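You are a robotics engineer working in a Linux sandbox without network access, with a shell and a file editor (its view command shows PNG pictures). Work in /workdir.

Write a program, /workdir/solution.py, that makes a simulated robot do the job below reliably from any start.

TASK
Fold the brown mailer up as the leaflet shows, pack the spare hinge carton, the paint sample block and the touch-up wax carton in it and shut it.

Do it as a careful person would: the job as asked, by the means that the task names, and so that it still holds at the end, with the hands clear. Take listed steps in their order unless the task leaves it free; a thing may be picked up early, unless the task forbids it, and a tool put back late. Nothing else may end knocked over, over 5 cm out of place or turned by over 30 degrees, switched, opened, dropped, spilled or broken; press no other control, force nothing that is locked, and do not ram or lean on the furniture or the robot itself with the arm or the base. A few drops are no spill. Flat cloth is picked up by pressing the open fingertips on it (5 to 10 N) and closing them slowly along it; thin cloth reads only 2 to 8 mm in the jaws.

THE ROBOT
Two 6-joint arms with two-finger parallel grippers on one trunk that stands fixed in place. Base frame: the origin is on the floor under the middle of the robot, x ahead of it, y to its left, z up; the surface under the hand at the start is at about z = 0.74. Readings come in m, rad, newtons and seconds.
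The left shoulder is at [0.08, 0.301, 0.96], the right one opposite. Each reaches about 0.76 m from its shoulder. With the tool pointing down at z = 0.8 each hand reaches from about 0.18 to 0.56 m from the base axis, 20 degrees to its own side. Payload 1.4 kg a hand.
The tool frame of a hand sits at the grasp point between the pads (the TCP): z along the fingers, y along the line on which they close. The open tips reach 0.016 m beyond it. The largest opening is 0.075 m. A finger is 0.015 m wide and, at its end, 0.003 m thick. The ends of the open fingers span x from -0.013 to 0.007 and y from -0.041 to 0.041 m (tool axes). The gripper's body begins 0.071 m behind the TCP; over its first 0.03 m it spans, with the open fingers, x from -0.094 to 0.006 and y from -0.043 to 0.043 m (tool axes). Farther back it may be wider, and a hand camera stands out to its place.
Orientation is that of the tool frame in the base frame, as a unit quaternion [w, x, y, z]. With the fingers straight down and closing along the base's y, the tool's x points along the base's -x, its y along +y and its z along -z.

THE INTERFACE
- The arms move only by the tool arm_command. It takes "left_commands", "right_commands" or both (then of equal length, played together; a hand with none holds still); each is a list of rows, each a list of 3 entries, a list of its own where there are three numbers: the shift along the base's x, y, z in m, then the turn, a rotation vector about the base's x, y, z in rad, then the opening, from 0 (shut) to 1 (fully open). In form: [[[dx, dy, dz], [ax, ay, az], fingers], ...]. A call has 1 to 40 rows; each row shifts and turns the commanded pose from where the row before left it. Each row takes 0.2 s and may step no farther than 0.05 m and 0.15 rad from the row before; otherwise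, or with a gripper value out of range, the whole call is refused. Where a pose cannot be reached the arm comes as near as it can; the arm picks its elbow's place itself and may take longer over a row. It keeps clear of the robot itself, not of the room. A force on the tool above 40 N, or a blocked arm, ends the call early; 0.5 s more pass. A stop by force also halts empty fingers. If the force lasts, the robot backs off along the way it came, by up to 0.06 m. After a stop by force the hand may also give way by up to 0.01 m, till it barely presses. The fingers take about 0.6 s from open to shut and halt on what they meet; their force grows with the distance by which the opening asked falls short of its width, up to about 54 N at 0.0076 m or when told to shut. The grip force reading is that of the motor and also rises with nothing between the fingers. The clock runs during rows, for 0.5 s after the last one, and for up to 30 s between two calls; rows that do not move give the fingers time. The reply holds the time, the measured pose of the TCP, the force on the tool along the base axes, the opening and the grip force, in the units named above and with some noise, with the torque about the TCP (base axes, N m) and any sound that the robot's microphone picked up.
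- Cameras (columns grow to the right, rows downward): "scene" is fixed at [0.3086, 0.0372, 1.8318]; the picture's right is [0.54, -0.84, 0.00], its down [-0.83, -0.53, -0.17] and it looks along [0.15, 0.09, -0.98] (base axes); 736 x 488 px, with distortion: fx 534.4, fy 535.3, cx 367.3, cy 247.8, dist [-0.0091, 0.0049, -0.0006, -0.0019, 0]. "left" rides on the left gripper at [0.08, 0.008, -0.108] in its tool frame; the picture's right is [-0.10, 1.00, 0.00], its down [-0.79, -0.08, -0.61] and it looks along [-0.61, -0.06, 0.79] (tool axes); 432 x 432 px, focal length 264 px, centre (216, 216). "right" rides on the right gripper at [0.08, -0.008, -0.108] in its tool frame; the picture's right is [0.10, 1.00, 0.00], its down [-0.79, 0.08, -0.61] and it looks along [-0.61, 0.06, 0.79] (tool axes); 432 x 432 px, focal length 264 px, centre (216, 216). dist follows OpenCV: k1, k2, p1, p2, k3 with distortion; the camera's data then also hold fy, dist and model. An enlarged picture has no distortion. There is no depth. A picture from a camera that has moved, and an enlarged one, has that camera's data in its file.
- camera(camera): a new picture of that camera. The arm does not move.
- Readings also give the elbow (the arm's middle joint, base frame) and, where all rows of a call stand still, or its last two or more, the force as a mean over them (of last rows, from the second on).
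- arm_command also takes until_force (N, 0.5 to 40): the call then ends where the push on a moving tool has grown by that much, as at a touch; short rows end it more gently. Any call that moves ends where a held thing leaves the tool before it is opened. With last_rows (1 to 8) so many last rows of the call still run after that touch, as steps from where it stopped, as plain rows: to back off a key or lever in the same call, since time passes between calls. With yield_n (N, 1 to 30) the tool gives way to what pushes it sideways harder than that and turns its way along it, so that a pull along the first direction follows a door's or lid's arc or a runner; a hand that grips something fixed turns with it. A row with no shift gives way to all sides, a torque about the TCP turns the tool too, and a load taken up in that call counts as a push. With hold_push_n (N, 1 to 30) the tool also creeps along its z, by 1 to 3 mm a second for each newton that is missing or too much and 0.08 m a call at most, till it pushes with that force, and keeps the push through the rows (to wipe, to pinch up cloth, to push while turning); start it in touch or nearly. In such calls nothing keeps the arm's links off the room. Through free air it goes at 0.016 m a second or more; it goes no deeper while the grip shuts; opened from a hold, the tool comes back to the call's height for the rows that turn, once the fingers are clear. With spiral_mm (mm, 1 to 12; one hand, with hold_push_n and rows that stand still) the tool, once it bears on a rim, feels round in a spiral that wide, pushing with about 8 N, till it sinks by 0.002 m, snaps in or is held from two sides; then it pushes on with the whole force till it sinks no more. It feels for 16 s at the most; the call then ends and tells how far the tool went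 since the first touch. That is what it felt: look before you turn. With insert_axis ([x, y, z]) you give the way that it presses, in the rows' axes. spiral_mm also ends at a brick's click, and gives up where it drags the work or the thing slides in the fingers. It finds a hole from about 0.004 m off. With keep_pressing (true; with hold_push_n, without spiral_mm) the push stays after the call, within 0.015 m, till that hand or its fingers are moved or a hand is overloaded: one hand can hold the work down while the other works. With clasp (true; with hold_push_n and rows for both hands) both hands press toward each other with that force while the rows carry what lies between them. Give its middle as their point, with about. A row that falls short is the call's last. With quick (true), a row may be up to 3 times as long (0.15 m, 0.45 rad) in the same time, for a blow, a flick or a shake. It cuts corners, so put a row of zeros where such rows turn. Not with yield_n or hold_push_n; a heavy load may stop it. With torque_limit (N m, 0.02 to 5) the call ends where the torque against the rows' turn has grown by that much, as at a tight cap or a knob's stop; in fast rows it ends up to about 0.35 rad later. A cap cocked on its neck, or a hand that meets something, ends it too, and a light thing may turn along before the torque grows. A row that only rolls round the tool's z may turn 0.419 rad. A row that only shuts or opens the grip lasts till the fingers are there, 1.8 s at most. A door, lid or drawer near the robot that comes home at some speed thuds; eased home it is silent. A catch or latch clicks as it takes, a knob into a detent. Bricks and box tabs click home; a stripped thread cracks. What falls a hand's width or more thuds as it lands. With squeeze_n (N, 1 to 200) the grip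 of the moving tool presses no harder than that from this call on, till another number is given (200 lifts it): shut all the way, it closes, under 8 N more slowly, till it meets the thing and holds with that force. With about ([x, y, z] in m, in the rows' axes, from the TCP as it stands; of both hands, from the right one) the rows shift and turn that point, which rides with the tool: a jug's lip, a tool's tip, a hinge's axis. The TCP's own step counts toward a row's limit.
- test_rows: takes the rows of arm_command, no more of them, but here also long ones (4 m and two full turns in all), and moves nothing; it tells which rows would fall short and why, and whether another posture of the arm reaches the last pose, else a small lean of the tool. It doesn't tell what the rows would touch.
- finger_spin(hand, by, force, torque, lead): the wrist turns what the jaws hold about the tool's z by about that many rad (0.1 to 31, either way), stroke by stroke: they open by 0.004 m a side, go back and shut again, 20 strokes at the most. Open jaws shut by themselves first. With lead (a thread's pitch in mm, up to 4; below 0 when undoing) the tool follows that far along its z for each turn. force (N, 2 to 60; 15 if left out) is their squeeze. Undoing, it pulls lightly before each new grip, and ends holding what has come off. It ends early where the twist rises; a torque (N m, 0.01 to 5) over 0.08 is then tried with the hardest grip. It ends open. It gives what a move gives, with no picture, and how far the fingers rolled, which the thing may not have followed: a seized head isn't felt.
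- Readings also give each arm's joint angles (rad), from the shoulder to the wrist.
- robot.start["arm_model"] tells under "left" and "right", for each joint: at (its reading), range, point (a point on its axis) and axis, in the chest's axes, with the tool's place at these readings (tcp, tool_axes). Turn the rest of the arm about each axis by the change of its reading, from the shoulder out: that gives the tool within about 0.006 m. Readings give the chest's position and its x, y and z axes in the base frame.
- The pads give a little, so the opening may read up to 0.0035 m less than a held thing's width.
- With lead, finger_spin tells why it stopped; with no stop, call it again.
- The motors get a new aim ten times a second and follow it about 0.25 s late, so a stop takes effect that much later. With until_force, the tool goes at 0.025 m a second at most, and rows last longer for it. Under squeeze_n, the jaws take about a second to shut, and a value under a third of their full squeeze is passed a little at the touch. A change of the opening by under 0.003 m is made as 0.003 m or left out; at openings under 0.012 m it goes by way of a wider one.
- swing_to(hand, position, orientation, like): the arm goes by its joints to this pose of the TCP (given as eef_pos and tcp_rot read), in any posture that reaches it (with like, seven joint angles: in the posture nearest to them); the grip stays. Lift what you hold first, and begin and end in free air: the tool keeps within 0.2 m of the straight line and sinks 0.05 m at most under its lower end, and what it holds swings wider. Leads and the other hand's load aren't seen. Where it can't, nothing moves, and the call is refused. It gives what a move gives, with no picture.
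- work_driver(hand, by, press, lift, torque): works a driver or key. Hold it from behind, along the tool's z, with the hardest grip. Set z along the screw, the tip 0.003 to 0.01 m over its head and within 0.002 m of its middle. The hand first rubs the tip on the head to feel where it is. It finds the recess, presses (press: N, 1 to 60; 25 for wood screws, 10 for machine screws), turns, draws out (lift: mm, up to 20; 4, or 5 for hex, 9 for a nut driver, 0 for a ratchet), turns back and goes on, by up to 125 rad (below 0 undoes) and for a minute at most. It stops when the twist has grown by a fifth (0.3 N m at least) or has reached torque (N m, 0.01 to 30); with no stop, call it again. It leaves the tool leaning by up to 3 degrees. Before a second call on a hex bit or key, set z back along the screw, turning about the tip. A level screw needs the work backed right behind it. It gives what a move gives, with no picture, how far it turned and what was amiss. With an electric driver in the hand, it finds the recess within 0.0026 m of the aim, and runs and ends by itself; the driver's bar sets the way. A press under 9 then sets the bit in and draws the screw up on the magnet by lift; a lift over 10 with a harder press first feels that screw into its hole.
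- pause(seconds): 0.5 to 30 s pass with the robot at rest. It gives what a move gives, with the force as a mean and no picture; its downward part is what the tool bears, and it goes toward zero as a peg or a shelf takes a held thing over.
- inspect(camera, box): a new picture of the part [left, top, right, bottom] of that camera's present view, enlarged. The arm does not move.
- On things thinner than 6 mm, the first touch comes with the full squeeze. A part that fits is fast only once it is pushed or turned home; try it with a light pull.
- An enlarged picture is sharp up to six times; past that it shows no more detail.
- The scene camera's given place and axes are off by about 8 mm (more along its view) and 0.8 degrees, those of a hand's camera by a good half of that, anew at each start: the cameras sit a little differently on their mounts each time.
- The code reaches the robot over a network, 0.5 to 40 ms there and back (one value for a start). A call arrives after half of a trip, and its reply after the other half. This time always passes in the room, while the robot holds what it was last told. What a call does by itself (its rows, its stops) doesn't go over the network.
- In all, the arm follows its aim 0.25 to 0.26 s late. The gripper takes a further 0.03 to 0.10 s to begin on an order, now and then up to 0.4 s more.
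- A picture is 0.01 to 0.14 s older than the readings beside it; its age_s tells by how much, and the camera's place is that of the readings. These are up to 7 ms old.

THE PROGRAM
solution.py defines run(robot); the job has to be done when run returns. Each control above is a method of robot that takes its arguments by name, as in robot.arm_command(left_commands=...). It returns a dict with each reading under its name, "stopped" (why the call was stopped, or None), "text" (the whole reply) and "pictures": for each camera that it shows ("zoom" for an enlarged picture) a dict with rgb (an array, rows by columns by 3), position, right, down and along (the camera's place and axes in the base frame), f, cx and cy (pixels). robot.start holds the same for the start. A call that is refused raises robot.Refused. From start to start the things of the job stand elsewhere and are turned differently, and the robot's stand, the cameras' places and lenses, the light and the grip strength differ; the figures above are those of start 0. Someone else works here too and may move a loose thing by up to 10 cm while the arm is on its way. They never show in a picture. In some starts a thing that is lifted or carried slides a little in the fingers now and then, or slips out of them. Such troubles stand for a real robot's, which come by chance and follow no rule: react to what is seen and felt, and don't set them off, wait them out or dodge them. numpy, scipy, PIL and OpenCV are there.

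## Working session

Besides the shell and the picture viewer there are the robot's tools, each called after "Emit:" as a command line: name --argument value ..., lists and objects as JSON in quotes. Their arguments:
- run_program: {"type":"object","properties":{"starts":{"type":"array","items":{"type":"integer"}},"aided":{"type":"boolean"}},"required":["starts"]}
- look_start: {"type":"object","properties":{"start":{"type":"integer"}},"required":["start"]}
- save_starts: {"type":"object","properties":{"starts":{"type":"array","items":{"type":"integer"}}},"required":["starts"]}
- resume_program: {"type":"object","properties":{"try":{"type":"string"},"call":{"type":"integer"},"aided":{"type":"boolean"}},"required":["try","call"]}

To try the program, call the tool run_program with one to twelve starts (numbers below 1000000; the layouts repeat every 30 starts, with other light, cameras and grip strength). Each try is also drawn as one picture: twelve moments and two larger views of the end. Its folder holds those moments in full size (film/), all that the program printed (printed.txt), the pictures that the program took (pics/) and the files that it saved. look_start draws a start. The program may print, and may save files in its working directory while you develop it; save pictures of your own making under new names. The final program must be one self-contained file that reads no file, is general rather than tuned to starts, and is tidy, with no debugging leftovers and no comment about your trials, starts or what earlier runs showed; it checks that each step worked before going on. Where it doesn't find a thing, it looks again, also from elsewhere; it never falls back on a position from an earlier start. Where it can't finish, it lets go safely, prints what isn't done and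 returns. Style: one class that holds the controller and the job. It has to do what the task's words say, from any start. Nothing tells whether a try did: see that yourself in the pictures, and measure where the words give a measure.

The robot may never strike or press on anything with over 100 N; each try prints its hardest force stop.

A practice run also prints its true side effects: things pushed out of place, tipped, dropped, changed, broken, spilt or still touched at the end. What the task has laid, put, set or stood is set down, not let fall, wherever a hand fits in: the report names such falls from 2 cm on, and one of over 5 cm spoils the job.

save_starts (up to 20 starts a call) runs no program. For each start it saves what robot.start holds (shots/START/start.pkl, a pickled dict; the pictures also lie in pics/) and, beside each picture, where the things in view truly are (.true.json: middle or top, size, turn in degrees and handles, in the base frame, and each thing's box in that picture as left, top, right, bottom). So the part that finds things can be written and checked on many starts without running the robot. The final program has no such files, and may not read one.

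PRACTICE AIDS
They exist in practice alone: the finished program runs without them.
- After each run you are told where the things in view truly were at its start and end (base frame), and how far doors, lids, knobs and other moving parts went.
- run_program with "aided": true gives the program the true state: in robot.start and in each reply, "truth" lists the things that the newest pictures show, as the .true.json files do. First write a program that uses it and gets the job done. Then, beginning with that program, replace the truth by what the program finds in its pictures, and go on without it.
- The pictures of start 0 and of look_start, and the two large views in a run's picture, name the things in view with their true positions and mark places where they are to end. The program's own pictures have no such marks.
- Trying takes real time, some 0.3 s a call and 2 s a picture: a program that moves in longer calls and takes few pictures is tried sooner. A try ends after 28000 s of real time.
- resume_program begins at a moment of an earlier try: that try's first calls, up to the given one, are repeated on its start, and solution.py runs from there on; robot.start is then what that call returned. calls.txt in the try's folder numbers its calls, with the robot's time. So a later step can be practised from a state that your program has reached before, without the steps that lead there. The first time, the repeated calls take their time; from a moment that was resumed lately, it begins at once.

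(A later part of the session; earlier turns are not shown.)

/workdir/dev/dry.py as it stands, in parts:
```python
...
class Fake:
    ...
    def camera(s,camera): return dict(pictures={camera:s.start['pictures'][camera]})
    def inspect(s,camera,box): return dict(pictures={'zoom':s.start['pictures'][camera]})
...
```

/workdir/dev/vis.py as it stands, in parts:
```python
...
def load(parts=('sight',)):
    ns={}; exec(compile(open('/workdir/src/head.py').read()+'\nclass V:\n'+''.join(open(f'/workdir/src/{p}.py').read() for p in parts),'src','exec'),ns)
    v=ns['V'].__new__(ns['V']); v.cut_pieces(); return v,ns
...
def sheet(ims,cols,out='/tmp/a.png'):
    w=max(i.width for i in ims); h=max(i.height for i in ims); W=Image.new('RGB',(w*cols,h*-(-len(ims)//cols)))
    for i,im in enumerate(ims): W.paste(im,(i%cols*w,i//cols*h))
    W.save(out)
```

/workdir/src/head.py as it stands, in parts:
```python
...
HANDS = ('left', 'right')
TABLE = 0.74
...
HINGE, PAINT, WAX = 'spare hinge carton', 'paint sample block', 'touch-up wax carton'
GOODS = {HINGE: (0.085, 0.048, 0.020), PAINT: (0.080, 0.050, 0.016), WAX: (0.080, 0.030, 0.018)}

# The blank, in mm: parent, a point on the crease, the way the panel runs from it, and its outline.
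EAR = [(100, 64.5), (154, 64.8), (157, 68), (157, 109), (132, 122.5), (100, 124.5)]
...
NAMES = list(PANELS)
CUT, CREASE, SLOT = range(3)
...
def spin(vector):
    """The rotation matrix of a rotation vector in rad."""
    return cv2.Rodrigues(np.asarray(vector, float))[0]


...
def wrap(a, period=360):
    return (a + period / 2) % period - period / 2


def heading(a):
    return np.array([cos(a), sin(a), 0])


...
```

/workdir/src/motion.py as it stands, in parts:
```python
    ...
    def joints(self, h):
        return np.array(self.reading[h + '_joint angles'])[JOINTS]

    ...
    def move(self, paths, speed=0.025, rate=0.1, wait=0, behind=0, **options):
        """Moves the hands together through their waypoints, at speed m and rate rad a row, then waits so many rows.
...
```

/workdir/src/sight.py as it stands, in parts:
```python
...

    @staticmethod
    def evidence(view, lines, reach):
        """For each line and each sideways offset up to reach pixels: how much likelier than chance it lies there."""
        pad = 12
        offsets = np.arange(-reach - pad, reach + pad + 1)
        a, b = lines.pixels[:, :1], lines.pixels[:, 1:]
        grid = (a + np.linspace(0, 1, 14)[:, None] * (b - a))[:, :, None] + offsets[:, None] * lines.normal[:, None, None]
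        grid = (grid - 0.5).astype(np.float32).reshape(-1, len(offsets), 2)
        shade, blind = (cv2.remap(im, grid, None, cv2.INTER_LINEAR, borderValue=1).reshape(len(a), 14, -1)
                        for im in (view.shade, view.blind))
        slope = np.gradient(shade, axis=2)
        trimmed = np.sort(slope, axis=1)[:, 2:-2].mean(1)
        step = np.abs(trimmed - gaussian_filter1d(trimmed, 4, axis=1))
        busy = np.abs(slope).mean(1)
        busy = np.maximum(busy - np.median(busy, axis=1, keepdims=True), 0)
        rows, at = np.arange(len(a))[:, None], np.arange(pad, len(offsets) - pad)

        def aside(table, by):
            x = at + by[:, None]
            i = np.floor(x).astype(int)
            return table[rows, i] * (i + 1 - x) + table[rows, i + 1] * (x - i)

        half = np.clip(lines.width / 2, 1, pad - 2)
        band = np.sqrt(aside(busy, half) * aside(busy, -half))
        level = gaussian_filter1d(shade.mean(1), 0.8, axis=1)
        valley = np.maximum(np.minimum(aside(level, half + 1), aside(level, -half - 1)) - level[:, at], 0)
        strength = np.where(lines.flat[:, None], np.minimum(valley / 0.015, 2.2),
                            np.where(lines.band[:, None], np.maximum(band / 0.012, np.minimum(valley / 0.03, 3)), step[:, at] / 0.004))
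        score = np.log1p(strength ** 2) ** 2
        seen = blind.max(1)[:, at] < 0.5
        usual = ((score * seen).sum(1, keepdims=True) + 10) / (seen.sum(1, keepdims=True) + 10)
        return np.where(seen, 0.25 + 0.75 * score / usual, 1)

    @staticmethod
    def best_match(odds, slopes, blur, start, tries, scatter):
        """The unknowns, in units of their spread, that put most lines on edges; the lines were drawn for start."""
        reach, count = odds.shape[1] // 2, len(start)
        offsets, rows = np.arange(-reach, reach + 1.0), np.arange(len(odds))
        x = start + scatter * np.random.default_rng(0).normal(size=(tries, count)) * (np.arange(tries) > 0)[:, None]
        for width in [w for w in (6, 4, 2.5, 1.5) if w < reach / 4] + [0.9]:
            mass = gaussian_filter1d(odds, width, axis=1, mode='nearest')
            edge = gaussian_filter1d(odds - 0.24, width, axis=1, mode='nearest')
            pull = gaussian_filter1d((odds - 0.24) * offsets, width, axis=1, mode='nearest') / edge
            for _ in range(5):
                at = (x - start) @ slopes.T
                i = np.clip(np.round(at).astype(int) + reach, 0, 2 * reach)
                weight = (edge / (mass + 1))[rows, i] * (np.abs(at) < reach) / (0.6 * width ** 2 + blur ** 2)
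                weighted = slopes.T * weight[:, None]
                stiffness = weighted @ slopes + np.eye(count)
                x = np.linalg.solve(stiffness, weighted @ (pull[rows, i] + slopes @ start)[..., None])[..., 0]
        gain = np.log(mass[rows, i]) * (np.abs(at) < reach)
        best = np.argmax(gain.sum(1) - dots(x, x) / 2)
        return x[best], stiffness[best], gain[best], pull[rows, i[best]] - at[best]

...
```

Emit:
run_program --starts '[3]'

```text
start 3: the program ran to its end; ended at 13 s after 16 calls; force stops 0; side effects: none; picture: runs/115_start3/film.png
truly, at the start (base frame, m): brown mailer middle [0.428, -0.028, 0.741], turned -24.0 degrees; spare hinge carton middle [0.576, 0.367, 0.75], turned 3.0 degrees; brown mailer inside top [0.429, -0.024, 0.743], turned -24.0 degrees; paint sample block middle [0.341, 0.324, 0.748], turned -26.0 degrees; touch-up wax carton middle [0.352, -0.255, 0.749], turned -93.0 degrees; brown mailer left front ear middle [0.274, -0.061, 0.741], turned to -0.0 degrees (shut 90.0, open 0.0); brown mailer front wall middle [0.39, -0.114, 0.741], turned to 0.0 degrees (shut 90.0, open 0.0); brown mailer left outer wall middle [0.304, 0.027, 0.741], turned to -0.0 degrees (shut 90.0, open 0.0); brown mailer left wall top middle [0.271, 0.042, 0.741], turned to 0.0 degrees (shut 90.0, open 0.0); brown mailer left inner wall middle [0.239, 0.057, 0.741], turned to -0.0 degrees (shut 90.0, open 0.0); brown mailer right front ear middle [0.506, -0.165, 0.741], turned to -0.0 degrees (shut 90.0, open 0.0); brown mailer left back ear middle [0.349, 0.109, 0.741], turned to 0.0 degrees (shut 90.0, open 0.0); brown mailer back wall middle [0.466, 0.058, 0.741], turned to -0.0 degrees (shut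 90.0, open 0.0); brown mailer right outer wall middle [0.552, -0.084, 0.741], turned to 0.0 degrees (shut 90.0, open 0.0); brown mailer right wall top middle [0.585, -0.098, 0.741], turned to 0.0 degrees (shut 90.0, open 0.0); brown mailer right back ear middle [0.582, 0.004, 0.741], turned to 0.0 degrees (shut 90.0, open 0.0)
truly, at the end (base frame, m): brown mailer middle [0.428, -0.028, 0.741], turned -24.0 degrees; spare hinge carton middle [0.576, 0.367, 0.75], turned 3.0 degrees; brown mailer inside top [0.429, -0.024, 0.743], turned -24.0 degrees; paint sample block middle [0.341, 0.324, 0.748], turned -26.0 degrees; brown mailer left outer wall middle [0.304, 0.027, 0.741], turned to -0.0 degrees (shut 90.0, open 0.0); brown mailer left wall top middle [0.271, 0.042, 0.741], turned to 0.0 degrees (shut 90.0, open 0.0); brown mailer left front ear middle [0.274, -0.061, 0.741], turned to -0.0 degrees (shut 90.0, open 0.0); brown mailer left back ear middle [0.349, 0.109, 0.741], turned to 0.0 degrees (shut 90.0, open 0.0); brown mailer front wall middle [0.39, -0.114, 0.741], turned to 0.0 degrees (shut 90.0, open 0.0); brown mailer left inner wall middle [0.239, 0.057, 0.741], turned to -0.0 degrees (shut 90.0, open 0.0); brown mailer back wall middle [0.466, 0.058, 0.741], turned to -0.0 degrees (shut 90.0, open 0.0); brown mailer left lid wing middle [0.398, 0.19, 0.741], turned to 0.0 degrees (shut 90.0, open 0.0); brown mailer lid middle [0.504, 0.142, 0.741], turned to -0.0 degrees (shut 90.0, open 0.0); brown mailer right outer wall middle [0.552, -0.084, 0.741], turned to 0.0 degrees (shut 90.0, open 0.0); brown mailer right front ear middle [0.506, -0.165, 0.741], turned to -0.0 degrees (shut 90.0, open 0.0); brown mailer right back ear middle [0.582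, 0.004, 0.741], turned to 0.0 degrees (shut 90.0, open 0.0)
truly, parts that move: brown mailer left front ear turns from 90 (shut) to 0 (open) degrees: -0 at the start, -0 to -0 on the way, -0 at the end; brown mailer front wall turns from 90 (shut) to 0 (open) degrees: 0 at the start, 0 to 0 on the way, 0 at the end; brown mailer left outer wall turns from 90 (shut) to 0 (open) degrees: -0 at the start, -0 to -0 on the way, -0 at the end; brown mailer left wall top turns from 90 (shut) to 0 (open) degrees: 0 at the start, 0 to 0 on the way, 0 at the end; brown mailer left inner wall turns from 90 (shut) to 0 (open) degrees: -0 at the start, -0 to -0 on the way, -0 at the end; brown mailer right front ear turns from 90 (shut) to 0 (open) degrees: -0 at the start, -0 to -0 on the way, -0 at the end; brown mailer left back ear turns from 90 (shut) to 0 (open) degrees: 0 at the start, 0 to 0 on the way, 0 at the end; brown mailer back wall turns from 90 (shut) to 0 (open) degrees: -0 at the start, -0 to -0 on the way, -0 at the end
{'stopped': None, 'right_eef_pos': [0.3195, -0.2958, 0.9515], 'right_tcp_rot': [-0.01, -0.001, 1.0, 0.001]}
[]
{'stopped': None, 'right_eef_pos': [0.3224, -0.2971, 1.0266], 'right_tcp_rot': [0.001, -0.004, 1.0, 0.001], 'right hand out of reach, approached as far as the arm can': 'row 3 (row 3: joint 4 at its end (1 is at the shoulder); short by 0.042 m and 0.0 rad)'}
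[]
{'stopped': None, 'right_eef_pos': [0.3196, -0.2971, 1.0273], 'right_tcp_rot': [-0.005, -0.004, 1.0, 0.001]}
[]
{'stopped': None, 'right_eef_pos': [0.3209, -0.2971, 0.9534], 'right_tcp_rot': [-0.004, -0.004, 1.0, 0.001]}
[]
{'stopped': None, 'right_eef_pos': [0.3456, -0.2536, 0.9064], 'right_tcp_rot': [-0.008, -0.014, 1.0, 0.001]}
[]
{'stopped': None, 'right_eef_pos': [0.3514, -0.2503, 0.9048], 'right_tcp_rot': [0.004, -0.004, 1.0, 0.003]}
[]
{'stopped': None, 'right_eef_pos': [0.3477, 0.0786, 0.9059], 'right_tcp_rot': [0.009, -0.008, 1.0, 0.018], 'right hand out of reach, approached as far as the arm can': 'row 9 (row 9: joint 4 at its end (1 is at the shoulder); short by 0.036 m and 0.0 rad)'}
[]
{'stopped': None, 'right_eef_pos': [0.3448, 0.0746, 0.9052], 'right_tcp_rot': [0.001, -0.005, 1.0, 0.01]}
[]
{'stopped': None, 'right_eef_pos': [0.3495, -0.0057, 0.8962], 'right_tcp_rot': [-0.006, 0.006, 1.0, -0.002]}
[]
(432, 432, 3) 263.7 216.0 216.0 [ 0.5991  0.0499 -0.7991]
(432, 432, 3) 263.7 216.0 216.0 [ 0.5992  0.0499 -0.7991]
(432, 432, 3) 527.4 232.0 232.0 [ 0.5992  0.05   -0.7991]
263.7 [ 0.5992  0.05   -0.7991]
(486, 736, 3) 645.7 365.8 246.6
(486, 736, 3) 1054.2 395.6 239.4
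ref 836 is not a number from 0 to 736
```

```bash
cd /workdir
cat > dev/t1.py <<'E'
import pickle,json,numpy as np,cv2
np.set_printoptions(precision=2,suppress=True,linewidth=200)
from PIL import Image
out={}; ims=[]
for s in range(30):
    r=pickle.load(open(f'shots/{s}/start.pkl','rb'))
    for c in('scene','left','right'):
        p=r['pictures'][c]; rgb=cv2.GaussianBlur(np.asarray(p['rgb'],'f4'),(0,0),0.7)+4
        T=json.load(open(f'shots/{s}/pics/000_{c}.true.json'))['things']
        L=np.log(rgb); f=np.stack([L[...,2]-L[...,0],L[...,1]-L[...,0],L.mean(2)],-1)
        H,W=f.shape[:2]; m=f[H//5:H*3//5,W//4:3*W//4].reshape(-1,3); m=m[m[:,0]<np.percentile(m[:,0],50)+0.05]; w=np.median(m,0)
        out.setdefault('wood'+c[0],[]).append(w)
        for t in T:
            k=t['name'][:5]
            if k=='brown': continue
            b=[int(x) for x in t[[q for q in t if 'box' in q][0]]]
            if min(b[0],b[1])<3 or b[2]>W-3 or b[3]>H-3: continue
            if c!='scene' and len(ims)<36: ims.append(cv2.resize(np.asarray(p['rgb'])[max(0,b[1]-10):b[3]+10,max(0,b[0]-10):b[2]+10],(130,130)))
            x=f[b[1]:b[3],b[0]:b[2]].reshape(-1,3)-w
            x=x[np.abs(x[:,0])>0.3]
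            if len(x)>50: out.setdefault(k+c[0],[]).append(np.median(x,0))
for k,v in sorted(out.items()): v=np.array(v); print(k,len(v),np.percentile(v,5,0),np.median(v,0),np.percentile(v,95,0))
ims+=[ims[0]*0]*(-len(ims)%9)
Image.fromarray(np.vstack([np.hstack(ims[i:i+9]) for i in range(0,len(ims),9)])).save('/tmp/a.png')
E
python3 dev/t1.py
```

```text
Traceback (most recent call last):
  File "/workdir/dev/t1.py", line 16, in <module>
    b=[int(x) for x in t[[q for q in t if 'box' in q][0]]]
                         ~~~~~~~~~~~~~~~~~~~~~~~~~~~~^^^
IndexError: list index out of range
```

View /tmp/a.png

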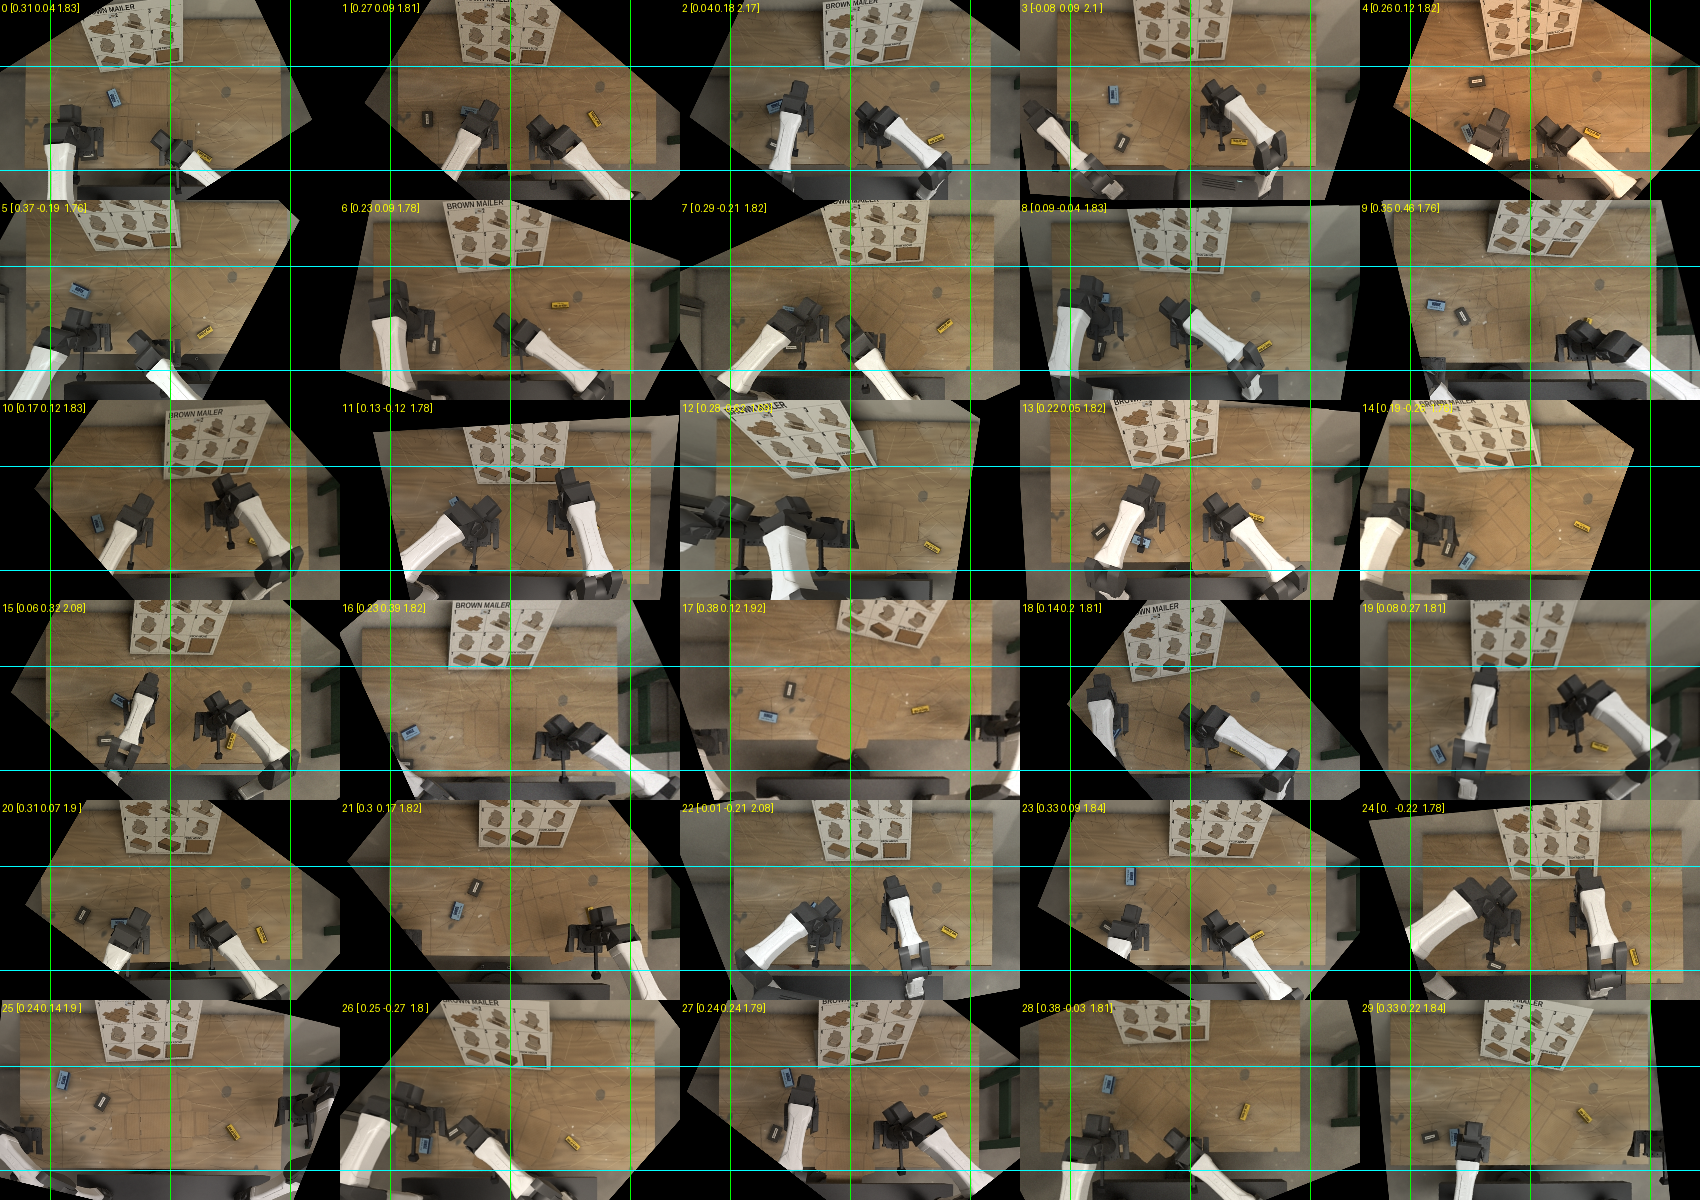

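```bash
cd /workdir; python3 -c "
import json;j=json.load(open('shots/3/pics/000_scene.true.json'));print(list(j));print(j['things'][1]);print([ (k,str(v)[:150]) for k,v in j.items() if k!='things'])"
```

```text
['time_s', 'things']
{'name': 'spare hinge carton', 'centre': [0.576, 0.367, 0.75], 'size': [0.085, 0.048, 0.02], 'yaw': 3.0, 'tilt': 0, 'foot_top_z': [0.74, 0.76], 'box': [206, 229, 230, 268]}
[('time_s', '0.0')]
```

```bash
cd /workdir; sed -i "s/if k=='brown': continue/if k=='brown' or 'box' not in t: continue/" dev/t1.py; python3 dev/t1.py
```

```text
paintl 19 [ 0.31  0.13 -0.8 ] [ 0.33  0.14 -0.53] [0.36 0.15 0.49]
paintr 1 [ 0.33  0.15 -0.61] [ 0.33  0.15 -0.61] [ 0.33  0.15 -0.61]
paints 26 [ 0.32  0.14 -0.65] [ 0.34  0.14 -0.43] [0.4  0.15 0.29]
sparel 28 [ 0.57  0.25 -0.63] [ 0.75  0.35 -0.18] [0.78 0.37 0.12]
sparer 4 [ 0.51  0.2  -0.57] [ 0.67  0.3  -0.41] [ 0.77  0.37 -0.27]
spares 27 [ 0.6   0.26 -0.48] [ 0.75  0.35 -0.07] [0.79 0.37 0.11]
touchr 15 [-0.81 -0.05 -0.42] [-0.71 -0.01 -0.18] [-0.66  0.01 -0.04]
touchs 28 [-0.62 -0.02 -0.31] [-0.52  0.   -0.04] [-0.35  0.02  0.19]
woodl 30 [-0.64 -0.25  4.54] [-0.52 -0.2   4.69] [-0.38 -0.13  4.88]
woodr 30 [-0.63 -0.25  4.53] [-0.54 -0.19  4.74] [-0.42 -0.14  4.87]
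woods 30 [-0.61 -0.24  4.52] [-0.54 -0.2   4.62] [-0.44 -0.15  4.8 ]
```

View /tmp/a.png

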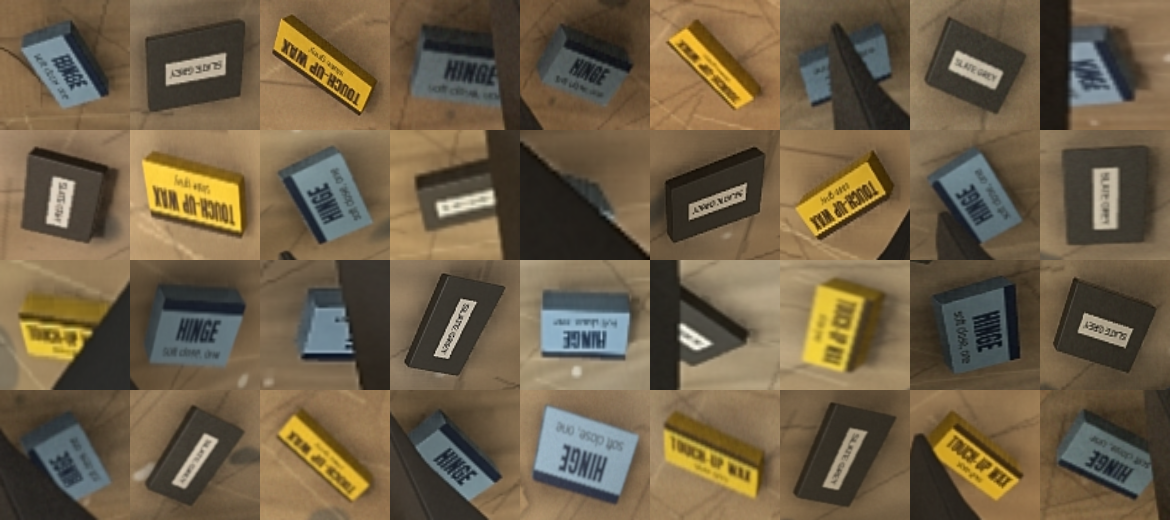

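```bash
cd /workdir; cat > src/find.py <<'E'
    # ---- Finding things ----

    def view(self, camera, target=None, radius=None):
        """A new picture, enlarged round target if there is one, with the camera's place corrected."""
        if target is None:
            picture = self.robot.camera(camera=camera)['pictures'][camera]
        else:
            whole = self.whole_views[camera]
            eye, axes = self.true_eye(camera, None, whole.eye, whole.axes, self.errors)[:2]
            local, size = (target - eye) @ axes, whole.shade.shape[::-1]
            half = np.minimum(whole.f * radius / local[2], np.array(size) / 2)
            middle = np.clip(whole.f * local[:2] / local[2] + whole.centre, half, size - half)
            box = [int(x) for x in (*(middle - half), *(middle + half))]
            picture = self.robot.inspect(camera=camera, box=box)['pictures']['zoom']
        view = self.prepare(picture)
        view.given = camera, self.joints(camera) if camera in HANDS else None, view.eye, view.axes
        view.eye, view.axes = self.true_eye(*view.given, self.errors)[:2]
        return view

    @staticmethod
    def plan(view, image, centre, size, step, yaw=0):
        """The image on the level plane through centre, size cells wide: columns run along yaw, rows square to it."""
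        a, b = step * heading(yaw), step * heading(yaw + 90)
        lens = np.array([[view.f, 0, view.centre[0] - 0.5], [0, view.f, view.centre[1] - 0.5], [0, 0, 1]])
        H = lens @ view.axes.T @ np.stack([a, b, centre - size // 2 * (a + b) - view.eye], 1)
        ahead = H[2, 0] * np.arange(size) + H[2, 1] * np.arange(size)[:, None] + H[2, 2] > 0
        return cv2.warpPerspective(image.astype(np.float32), H, (size, size), flags=cv2.INTER_LINEAR | cv2.WARP_INVERSE_MAP) * ahead

    def survey(self):
        """Maps the bare table top, and finds its near edge and the foot of what stands behind the work."""
        view, step, size = self.view('scene'), 0.005, 320
        bare = self.plan(view, view.wood, np.array([0.5, 0, TABLE]), size, step) > 0.5
        bare = cv2.morphologyEx(bare.astype(np.uint8), cv2.MORPH_CLOSE, np.ones((3, 3)))
        taken = cv2.morphologyEx(1 - bare, cv2.MORPH_CLOSE, np.ones((7, 7)))
        taken = cv2.morphologyEx(taken, cv2.MORPH_OPEN, np.ones((25, 25))) > 0
        along, x = (np.arange(size) - size // 2) * step, (np.arange(size) - size // 2) * step + 0.5
        near = np.median(x[np.argmax(~taken[np.abs(along) < 0.45], axis=1)])
        behind = taken[np.abs(along) < 0.3] & (x > near + 0.35) | (x > 1)
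        self.table = SimpleNamespace(near=near, far=x[np.argmax(behind, axis=1)].min(), x=x, y=along,
                                     room=cv2.distanceTransform(bare, cv2.DIST_L2, 3) * step)

    def blank_candidates(self, view, centre, span, yaws):
        """The likeliest places (x, y, yaw) of the flat blank within span of centre, by its dark lines."""
        step, half = 0.002, 156
        stencils = np.zeros((2, 2 * half + 1, 2 * half + 1), np.float32)
        for (a, b), kind in zip(np.round(self.ends[..., :2] / step).astype(int) + half, self.kind):
            run = np.abs(b - a)
            if run.min() <= 1:
                cv2.line(stencils[int(run[1] > run[0])], a.tolist(), b.tolist(), 4 if kind == SLOT else 1)
        reach, found = round(span / step), []
        wood = cv2.erode(cv2.morphologyEx(view.wood.astype(np.uint8), cv2.MORPH_CLOSE, np.ones((7, 7))), np.ones((5, 5)))
        for yaw in yaws:
            shade, mask = (self.plan(view, im, centre, 2 * (half + reach) + 1, step, yaw) for im in (view.shade, wood))
            score = 0
            for across, stencil in enumerate(stencils):
                level = gaussian_filter1d(shade, 4, axis=1 - across)
                valley = np.clip((gaussian_filter1d(level, 2.5, axis=across) - level) / 0.01, 0, 2.5)
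                valley = gaussian_filter1d(valley, 1.2, axis=across)
                valley = (valley - gaussian_filter1d(valley, 6, axis=across)) * mask
                score = score + cv2.matchTemplate(valley.astype(np.float32), stencil, cv2.TM_CCORR)
            _, best, _, (i, j) = cv2.minMaxLoc(score)
            found.append((best, *(centre + step * ((i - reach) * heading(yaw) + (j - reach) * heading(yaw + 90)))[:2], yaw))
        return [f[1:] for f in sorted(found, reverse=True)[:4]]

    def seek_blank(self, view, centre, span, yaws, box_spread, eye_spread):
        """The best fit among the candidates."""
        fits = [self.fit([view], np.r_[x, y, 0, yaw, np.zeros(len(NAMES) + 1)], box_spread, [eye_spread])
                for x, y, yaw in self.blank_candidates(view, centre, span, yaws)]
        return max(fits, key=lambda f: f.score)

    def spot_goods(self, view, name, around, span, floor=0.0):
        """The middle of the underside and the yaw of a thing that shows whole within span of around, or None."""
        length, width, height = GOODS[name]
        step, size = 0.001, 2 * round(span / 0.001) + 121
        bottom, top = (np.array([*around[:2], TABLE + floor + z]) for z in (0, height))
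        if name == PAINT:
            shade = self.plan(view, view.shade, top, size, step)
            ground = cv2.morphologyEx(shade, cv2.MORPH_OPEN, np.ones((23, 23)))
            mask = (shade - ground > 0.55) & (ground > 1) & (self.plan(view, view.tint, top, size, step) > 0.15)
            length, width = LABEL
        else:
            colour = (view.tint > 0.52 if name == HINGE else view.tint < -0.27).astype(np.uint8)
            colour = cv2.morphologyEx(colour, cv2.MORPH_OPEN, np.ones((2, 2)), anchor=(0, 0))
            upper, lower = (cv2.morphologyEx(self.plan(view, colour, p, size, step), cv2.MORPH_CLOSE, np.ones((17, 17)))
                            for p in (top, bottom))
            mask = np.minimum(upper, lower) > 0.5
        found = []
        for blob in cv2.findContours(cv2.morphologyEx(mask.astype(np.uint8), cv2.MORPH_CLOSE, np.ones((5, 5))),
                                     cv2.RETR_EXTERNAL, cv2.CHAIN_APPROX_SIMPLE)[0]:
            middle, (a, b), yaw = cv2.minAreaRect(blob)
            a, b, yaw = (a, b, yaw) if a > b else (b, a, yaw + 90)
            misfit = max(abs((a + 1) * step - length), abs((b + 1) * step - width))
            place = bottom + step * np.r_[np.array(middle) - size // 2, 0]
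            if misfit > 0.008 or cv2.contourArea(cv2.convexHull(blob)) < 0.78 * a * b:
                continue
            if name == PAINT:
                around_label = self.plan(view, view.wood, place + height * Z, 141, step, yaw)
                if around_label[50:91, 35:106].mean() > 0.35 or around_label.mean() < 0.3:
                    continue
            found.append((misfit, place, yaw))
        return min(found, key=lambda f: f[0])[1:] if found else None
E
python3 - <<'E'
s=open('/workdir/src/head.py').read()
s=s.replace("WAX: (0.080, 0.030, 0.018)}\n","WAX: (0.080, 0.030, 0.018)}\nLABEL = (0.048, 0.014)\n")
open('/workdir/src/head.py','w').write(s)
s=open('/workdir/src/sight.py').read()
i=s.index("    @staticmethod\n    def prepare")
s=s[:i]+'''    @staticmethod
    def prepare(picture):
        """A picture as log brightness and as blueness against the wood, with masks of wood or card and of the robot."""
        rgb = np.asarray(picture['rgb'], np.float32)
        soft = np.log(cv2.GaussianBlur(rgb, (0, 0), 0.8) + 4)
        tint, light = soft[..., 2] - soft[..., 0], soft.mean(2)
        brown = np.abs(tint - np.percentile(tint, 15) - 0.03) < 0.07
        tint, light = tint - np.median(tint[brown]), light - np.median(light[brown])
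        grey = (tint > 0.2) & (tint - 0.3 * light > 0.42)
        blind = cv2.dilate(cv2.morphologyEx(grey.astype(np.uint8), cv2.MORPH_OPEN, np.ones((5, 5))), np.ones((9, 9)))
        return SimpleNamespace(
            shade=cv2.GaussianBlur(np.log(rgb.mean(2) + 12), (0, 0), 0.6), tint=tint, wood=np.abs(tint) < 0.2,
            blind=blind.astype(np.float32), f=picture['f'], centre=np.array([picture['cx'], picture['cy']]),
            eye=np.array(picture['position'], float),
            axes=Rotation.from_matrix(np.array([picture[k] for k in ('right', 'down', 'along')]).T).as_matrix())

    def fit(self, views, box, box_spread, eye_spreads):
        """Moves the cameras and the mailer's state till the model lies on the pictures' edges.

        The columns of all spreads are the same independent unknowns, each of unit variance."""
        x = np.zeros(box_spread.shape[1])
        for stage, (tries, scatter) in enumerate(((128, 1), (16, 0.3), (1, 0), (1, 0))):
            moved = [self.nudged(view, spread @ x) for view, spread in zip(views, eye_spreads)]
            lines = [self.lines(view, box + box_spread @ x) for view in moved]
            slopes = np.concatenate([l.by_box @ box_spread + l.by_eye @ e for l, e in zip(lines, eye_spreads)])
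            if len(slopes) < 4:
                return SimpleNamespace(box=box, score=0)
            reach = 16 - 2 * stage if stage else int(np.clip(3 * np.percentile(np.linalg.norm(slopes, axis=1), 80), 10, 45))
            odds = np.concatenate([self.evidence(view, l, reach) for view, l in zip(moved, lines) if len(l.piece)])
            x, stiffness, gain = self.best_match(odds, slopes, np.concatenate([l.blur for l in lines]), x, tries, scatter)
        return SimpleNamespace(box=box + box_spread @ x, score=gain.sum() - x @ x / 2, x=x, stiffness=stiffness, gain=gain,
                               lines=lines, views=[self.nudged(view, spread @ x) for view, spread in zip(views, eye_spreads)])

    @staticmethod
    def nudged(view, move):
        return SimpleNamespace(**{**vars(view), 'eye': view.eye + move[:3], 'axes': spin(move[3:]) @ view.axes})
'''
s=s.replace("return x[best], stiffness[best], gain[best], pull[rows, i[best]] - at[best]","return x[best], stiffness[best], gain[best]")
open('/workdir/src/sight.py','w').write(s)
E
cat > dev/t2.py <<'E'
from vis import *
import json
v,ns=load(('sight','find')); ims=[]; G=ns['GOODS']; wrap=ns['wrap']; cnt={}
for s in range(30):
    r=pickle.load(open(f'shots/{s}/start.pkl','rb')); o=[]
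    for c in('scene','left','right'):
        vw=v.prepare(r['pictures'][c]); T={t['name']:t for t in json.load(open(f'shots/{s}/pics/000_{c}.true.json'))['things']}
        if c=='scene':
            v.view=lambda c:vw; v.survey(); t0=time.time(); m=T['brown mailer']
            B=np.zeros((22,9)); B[0,0]=B[1,1]=0.003; B[3,2]=1; E=np.zeros((6,9)); E[2,3]=0.015; 
            for j in range(2): a=np.eye(3)[j]; E[:,4+j]=0.015*np.r_[np.cross(a,vw.eye-[0.45,0,0.74]),a]
            f=v.seek_blank(vw,np.array([0.45,0,0.743]),0.28,np.arange(0,360,2.0),B,E)
            o.append('near %.2f far %.2f sc%d d%s %.1f %.1fs'%(v.table.near,v.table.far,f.score,np.round(1000*(f.box[:2]-m['centre'][:2])),wrap(f.box[3]-m['yaw']),time.time()-t0))
            ims.append(Image.fromarray(np.hstack([(vw.wood*255).astype('u1'),(vw.blind*255).astype('u1')])).resize((368,122)))
        for n in G:
            x=v.spot_goods(vw,n,np.array([0.45,0]),0.62) if c=='scene' else v.spot_goods(vw,n,np.array(T[n]['centre']),0.12) if n in T and 'box' in T[n] else 0
            if x is None: o.append(c[0]+n[0]+'-')
            elif x: o.append(c[0]+n[0]+(':%d/%d'%(1000*np.linalg.norm(x[0][:2]-T[n]['centre'][:2]),wrap(x[1]-T[n]['yaw'],180)) if n in T else '??'))
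    print(s,*o)
sheet(ims,4)
E
python3 dev/t2.py
```

```text
0 near 0.21 far 0.95 sc139 d[-27. -14.] -0.1 7.4s ss:31/0 sp- st:27/0 ls- lp:40/-3 rt:6/0
1 near 0.23 far 0.97 sc87 d[ -5. -26.] 0.0 7.1s ss- sp:30/0 st:25/0 ls:28/-1 lp- rs- rt:39/0
2 near 0.23 far 0.98 sc97 d[-7.  1.] -0.4 7.4s ss:6/0 sp- st:1/0 ls- lp:2/-3 rs-
3 near 0.22 far 0.57 sc117 d[-12.  13.] -0.4 7.2s ss:15/-1 sp:17/0 st:19/-1 ls- lp:26/0 rs- rt:18/0
4 near 0.37 far 1.00 sc127 d[  1. -16.] -0.4 7.2s ss:18/0 sp:17/0 st:11/0 ls:3/1 lp:7/3 rs- rt-
5 near 0.35 far 1.00 sc144 d[-3.  8.] 0.2 7.1s ss:19/-1 sp- st:11/0 ls- lp:22/0 rs:15/-3 rt:4/-2
6 near 0.18 far 0.95 sc101 d[ -8. -13.] -0.4 7.7s ss- sp:78/1 st:14/0 ls:22/1 lp:17/1 rt-
7 near 0.20 far 0.95 sc81 d[ 15. -11.] -0.7 8.0s ss- sp:18/-1 st:19/0 ls:2/1 lp:3/-1 rs- rt-
8 near 0.17 far 0.94 sc71 d[-2. 34.] 1.2 7.7s ss- sp- st- ls- lp:2/-2 rs-
9 near 0.23 far 1.00 sc130 d[  2. -15.] -0.1 7.5s ss:15/0 sp:15/0 st- ls:14/2 lp- rp- rt:20/-2
10 near 0.18 far 0.54 sc102 d[-2. -1.] 1.0 7.9s ss:11/0 sp:122/-56 st- ls:17/2 lp:11/2 rt-
11 near 0.17 far 0.53 sc102 d[ 0. -3.] -0.4 7.8s ss- sp- st- ls- lp:16/0 rt:13/2
12 near 0.18 far 0.54 sc108 d[2. 6.] -0.4 7.5s ss- sp- st:9/-3 ls- lp- rs-
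13 near 0.23 far 0.59 sc94 d[ 5. -7.] 0.4 7.3s ss:7/0 sp:5/0 st- ls:8/1 lp- rt:6/0
14 near 0.18 far 0.93 sc143 d[ -6. -18.] 0.1 7.2s ss:21/0 sp:26/-1 st:18/-1 ls:11/0 lp:13/1 rt:11/-1
15 near 0.23 far 0.98 sc75 d[ 0. 27.] -0.3 7.3s ss- sp:25/0 st:34/0 ls:18/-3 lp:13/-3 rs- rt:18/2
16 near 0.16 far 0.92 sc76 d[-19.   0.] 0.2 7.2s ss:20/1 sp- st- ls:24/-4 lp:20/-3 rt:39/0
17 near 0.16 far 1.00 sc0 d[18.  2.] 179.7 7.3s ss:20/0 sp- st:389/-26 ls- lp- rt-
18 near 0.18 far 0.89 sc130 d[-4. -5.] -0.2 7.3s ss- sp- st- ls:2/0 lp:3/-1 rt-
19 near 0.17 far 0.89 sc3 d[-2. 14.] -178.2 7.0s ss:12/-1 sp- st:14/0 ls- lp:18/1 rp:14/0
20 near 0.24 far 0.97 sc134 d[ 6. -7.] 1.6 7.5s ss- sp:5/0 st:19/0 ls:25/2 lp:38/3 rs-
21 near 0.27 far 1.00 sc150 d[-18.   8.] -0.9 7.5s ss:12/0 sp:15/0 st- ls- rp:20/1 rt-
22 near 0.22 far 0.99 sc68 d[ -8. -12.] -0.6 7.2s ss- sp- st:11/0 ls- lp:25/2 rt-
23 near 0.22 far 0.98 sc149 d[-13.   8.] -0.5 7.3s ss:11/1 sp:736/37 st- ls:37/0 lp:16/-1 rs- rt-
24 near 0.18 far 0.54 sc43 d[ -6. -14.] 0.7 7.5s ss- sp:15/0 st:11/0 ls- lp:10/2 rs- rt-
25 near 0.21 far 0.98 sc175 d[21. -4.] -0.8 7.5s ss:33/0 sp:26/0 st:22/-1 ls:21/0 lp- rt:17/0
26 near 0.20 far 0.96 sc81 d[ 8. 16.] 0.6 7.3s ss:26/0 sp:20/0 st:22/0 ls:10/-1 lp:6/-1 rp:29/0
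27 near 0.21 far 0.57 sc105 d[-21.   5.] -0.7 7.5s ss:13/0 sp:17/0 st- ls- lp:9/2 rs-
28 near 0.29 far 1.00 sc106 d[ 5. -2.] 0.2 7.5s ss:10/1 sp- st:7/1 ls- lp:24/-1 rs- rt:12/0
29 near 0.22 far 0.97 sc82 d[-12.   3.] 0.5 7.3s ss:9/1 sp:12/0 st:7/0 ls:25/4 lp:32/4 rt-
```

```bash
cd /workdir; cat > dev/t3.py <<'E'
from vis import *
v,ns=load(('sight','find')); ims=[]
for s in(0,4,17,19,16,8):
    r=pickle.load(open(f'shots/{s}/start.pkl','rb')); p=r['pictures']['scene']; vw=v.prepare(p)
    t=np.clip(vw.tint*400+100,0,255).astype('u1'); ims+=[Image.fromarray(np.asarray(p['rgb'])).resize((368,244)),Image.fromarray(cv2.applyColorMap(t,cv2.COLORMAP_TURBO)[...,::-1]).resize((368,244))]
    def at(x,y): 
        a=v.plan(vw,vw.tint,np.array([x,y,0.74]),21,0.004); b=v.plan(vw,vw.shade,np.array([x,y,0.74]),21,0.004); return '%.2f/%.2f'%(np.median(a),np.median(b))
    print(s,'leaf',at(0.92,0.05),'wood',at(0.55,-0.1),at(0.6,-0.45),at(0.6,0.45),'floor',at(0.25,-0.85),at(0.28,-0.3))
sheet(ims,4)
E
python3 dev/t3.py
```

```text
0 leaf 0.34/5.12 wood -0.01/4.74 -0.00/4.78 0.07/4.64 floor 0.00/0.00 0.10/4.82
4 leaf 0.36/5.29 wood -0.03/4.95 0.01/4.95 0.09/4.97 floor 0.00/0.00 0.63/5.52
17 leaf 0.06/4.81 wood -0.14/4.93 -0.09/4.88 -0.08/4.84 floor 0.39/5.56 0.20/4.83
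19 leaf 0.22/5.06 wood -0.12/4.63 -0.11/4.77 -0.05/4.57 floor 0.23/4.55 -0.04/4.75
16 leaf 0.21/4.97 wood -0.04/4.88 -0.02/4.84 0.00/4.84 floor 0.31/4.83 0.23/4.31
8 leaf 0.28/4.84 wood -0.01/4.70 -0.00/4.79 0.39/4.12 floor 0.00/0.00 0.43/4.43
```

View /tmp/a.png

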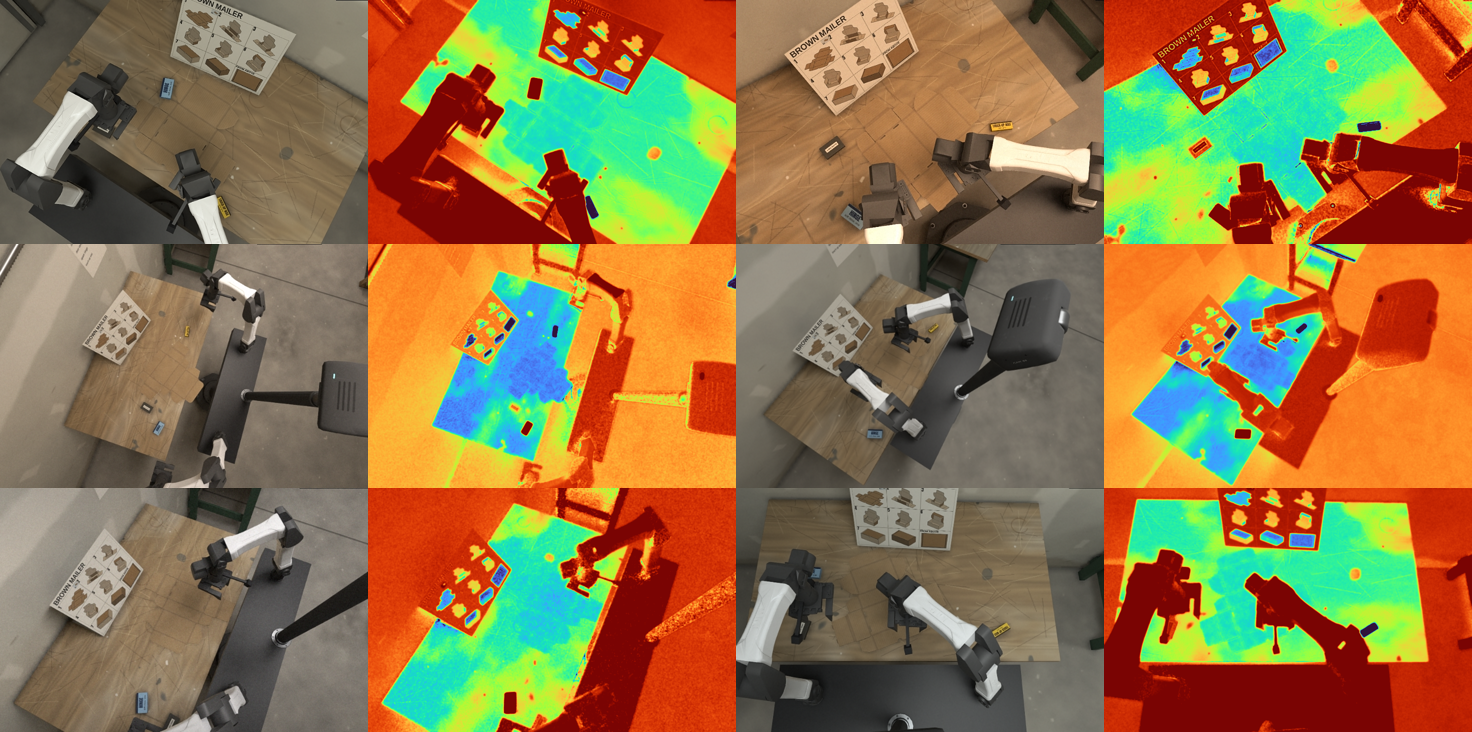

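```bash
cd /workdir; python3 - <<'E'
s=open('/workdir/src/sight.py').read()
i=s.index("    @staticmethod\n    def prepare"); j=s.index("    def fit(")
s=s[:i]+'''    def prepare(self, picture):
        """A picture as log brightness and as blueness against the wood, with masks of wood or card and of the robot."""
        rgb = np.asarray(picture['rgb'], np.float32)
        view = SimpleNamespace(
            shade=cv2.GaussianBlur(np.log(rgb.mean(2) + 12), (0, 0), 0.6), f=picture['f'],
            centre=np.array([picture['cx'], picture['cy']]), eye=np.array(picture['position'], float),
            axes=Rotation.from_matrix(np.array([picture[k] for k in ('right', 'down', 'along')]).T).as_matrix())
        soft = np.log(cv2.GaussianBlur(rgb, (0, 0), 0.8) + 4)
        tint, light = soft[..., 2] - soft[..., 0], soft.mean(2)
        cells = self.plan(view, np.dstack([tint, light, np.ones_like(tint)]), np.array([0.5, 0, TABLE]), 80, 0.01)
        cells = cells[cells[..., 2] > 0.999]
        cells = cells if len(cells) > 100 else np.dstack([tint, light]).reshape(-1, 2)
        wood = np.median(cells[np.abs(cells[:, 0] - np.percentile(cells[:, 0], 25) - 0.02) < 0.08], axis=0)
        view.tint = tint - wood[0]
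        view.wood = np.abs(view.tint) < 0.2
        grey = ((view.tint > 0.2) & (view.tint - 0.3 * (light - wood[1]) > 0.4)).astype(np.uint8)
        view.blind = cv2.dilate(cv2.morphologyEx(grey, cv2.MORPH_OPEN, np.ones((5, 5))), np.ones((9, 9))).astype(np.float32)
        return view

'''+s[j:]
open('/workdir/src/sight.py','w').write(s)
s=open('/workdir/src/find.py').read()
s=s.replace("""        return cv2.warpPerspective(image.astype(np.float32), H, (size, size), flags=cv2.INTER_LINEAR | cv2.WARP_INVERSE_MAP) * ahead
""","""        flat = cv2.warpPerspective(image.astype(np.float32), H, (size, size), flags=cv2.INTER_LINEAR | cv2.WARP_INVERSE_MAP)
        flat[~ahead] = 0
        return flat
""")
s=s.replace("""        bare = cv2.morphologyEx(bare.astype(np.uint8), cv2.MORPH_CLOSE, np.ones((3, 3)))
        taken = cv2.morphologyEx(1 - bare, cv2.MORPH_CLOSE, np.ones((7, 7)))
        taken = cv2.morphologyEx(taken, cv2.MORPH_OPEN, np.ones((25, 25))) > 0
""","""        labels = cv2.connectedComponents(cv2.morphologyEx(bare.astype(np.uint8), cv2.MORPH_OPEN, np.ones((5, 5))))[1]
        bare = (labels == np.argmax(np.bincount(labels[labels > 0]))).astype(np.uint8)
        taken = cv2.morphologyEx(1 - bare, cv2.MORPH_OPEN, np.ones((25, 25))) > 0
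        bare = cv2.morphologyEx(bare, cv2.MORPH_CLOSE, np.ones((7, 7)))
""")
s=s.replace("""                if around_label[50:91, 35:106].mean() > 0.35 or around_label.mean() < 0.3:""","""                if around_label[50:91, 35:106].mean() > 0.35 or around_label.mean() < 0.4:""")
open('/workdir/src/find.py','w').write(s)
E
sed -i 's/np.arange(0,360,2.0)/np.arange(0,360,2.0) if s in(17,19,24,8) else [m["yaw"]]/' dev/t2.py; python3 dev/t2.py | cut -c1-110 | awk '{print $1,$3,$5,$6,$11,$12,$13,$14}' | paste - - 
```

```text
0 0.21 0.71 sc139 ss:31/0 sp- st:27/0 ls-	1 0.29 0.72 sc87 0.1s ss:25/1 sp:30/0 st:25/0
2 0.23 0.72 sc97 ss:6/0 sp- st:1/0 ls-	3 0.22 0.57 sc117 ss:15/-1 sp:17/0 st:19/-1 ls-
4 0.40 0.77 sc127 0.1s ss:18/0 sp:17/0 st:11/0	5 0.35 0.80 sc143 ss:20/0 sp- st:11/0 ls-
6 0.18 0.70 sc102 0.1s ss- sp:14/0 st:14/1	7 0.20 0.73 sc82 0.1s ss- sp- st:20/0
8 0.18 0.69 sc72 ss- sp- st- ls-	9 0.24 0.77 sc131 0.1s ss:15/0 sp:15/0 st-
10 0.19 0.55 sc100 ss:11/1 sp:122/-56 st- ls:17/2	11 0.17 0.53 sc101 0.1s ss- sp- st-
12 0.19 0.55 sc108 ss- sp- st:9/-3 ls-	13 0.24 0.59 sc96 0.1s ss:7/0 sp:5/0 st-
14 0.18 0.70 sc142 0.1s ss:21/0 sp:26/-1 st:18/-1	15 0.23 0.78 sc75 0.1s ss- sp:25/0 st:33/0
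16 0.16 0.71 sc77 ss:20/0 sp- st- ls-	17 0.30 0.83 sc0 ss:19/0 sp:18/0 st:26/1 ls-
18 0.32 0.67 sc131 ss- sp- st- ls:2/-1	19 0.18 0.54 sc2 ss:13/1 sp- st:15/-1 ls-
20 0.26 0.78 sc133 0.1s ss- sp:5/0 st:19/0	21 0.27 0.81 sc146 ss:12/0 sp:15/0 st- ls-
22 0.22 0.74 sc67 0.1s ss- sp- st:11/0	23 0.23 0.77 sc149 ss:11/1 sp:736/37 st- ls:38/0
24 0.18 0.54 sc46 7.3s ss- sp:15/0 st:11/0	25 0.21 0.74 sc174 ss:33/0 sp:26/0 st:22/0 ls:21/0
26 0.40 0.76 sc82 0.1s ss:26/0 sp:20/0 st:22/0	27 0.21 0.57 sc104 ss:13/0 sp:17/0 st- ls-
28 0.29 0.83 sc98 0.1s ss:10/1 sp- st:8/0	29 0.22 0.72 sc83 ss:9/-2 sp:12/0 st:7/0 ls:25/4
```

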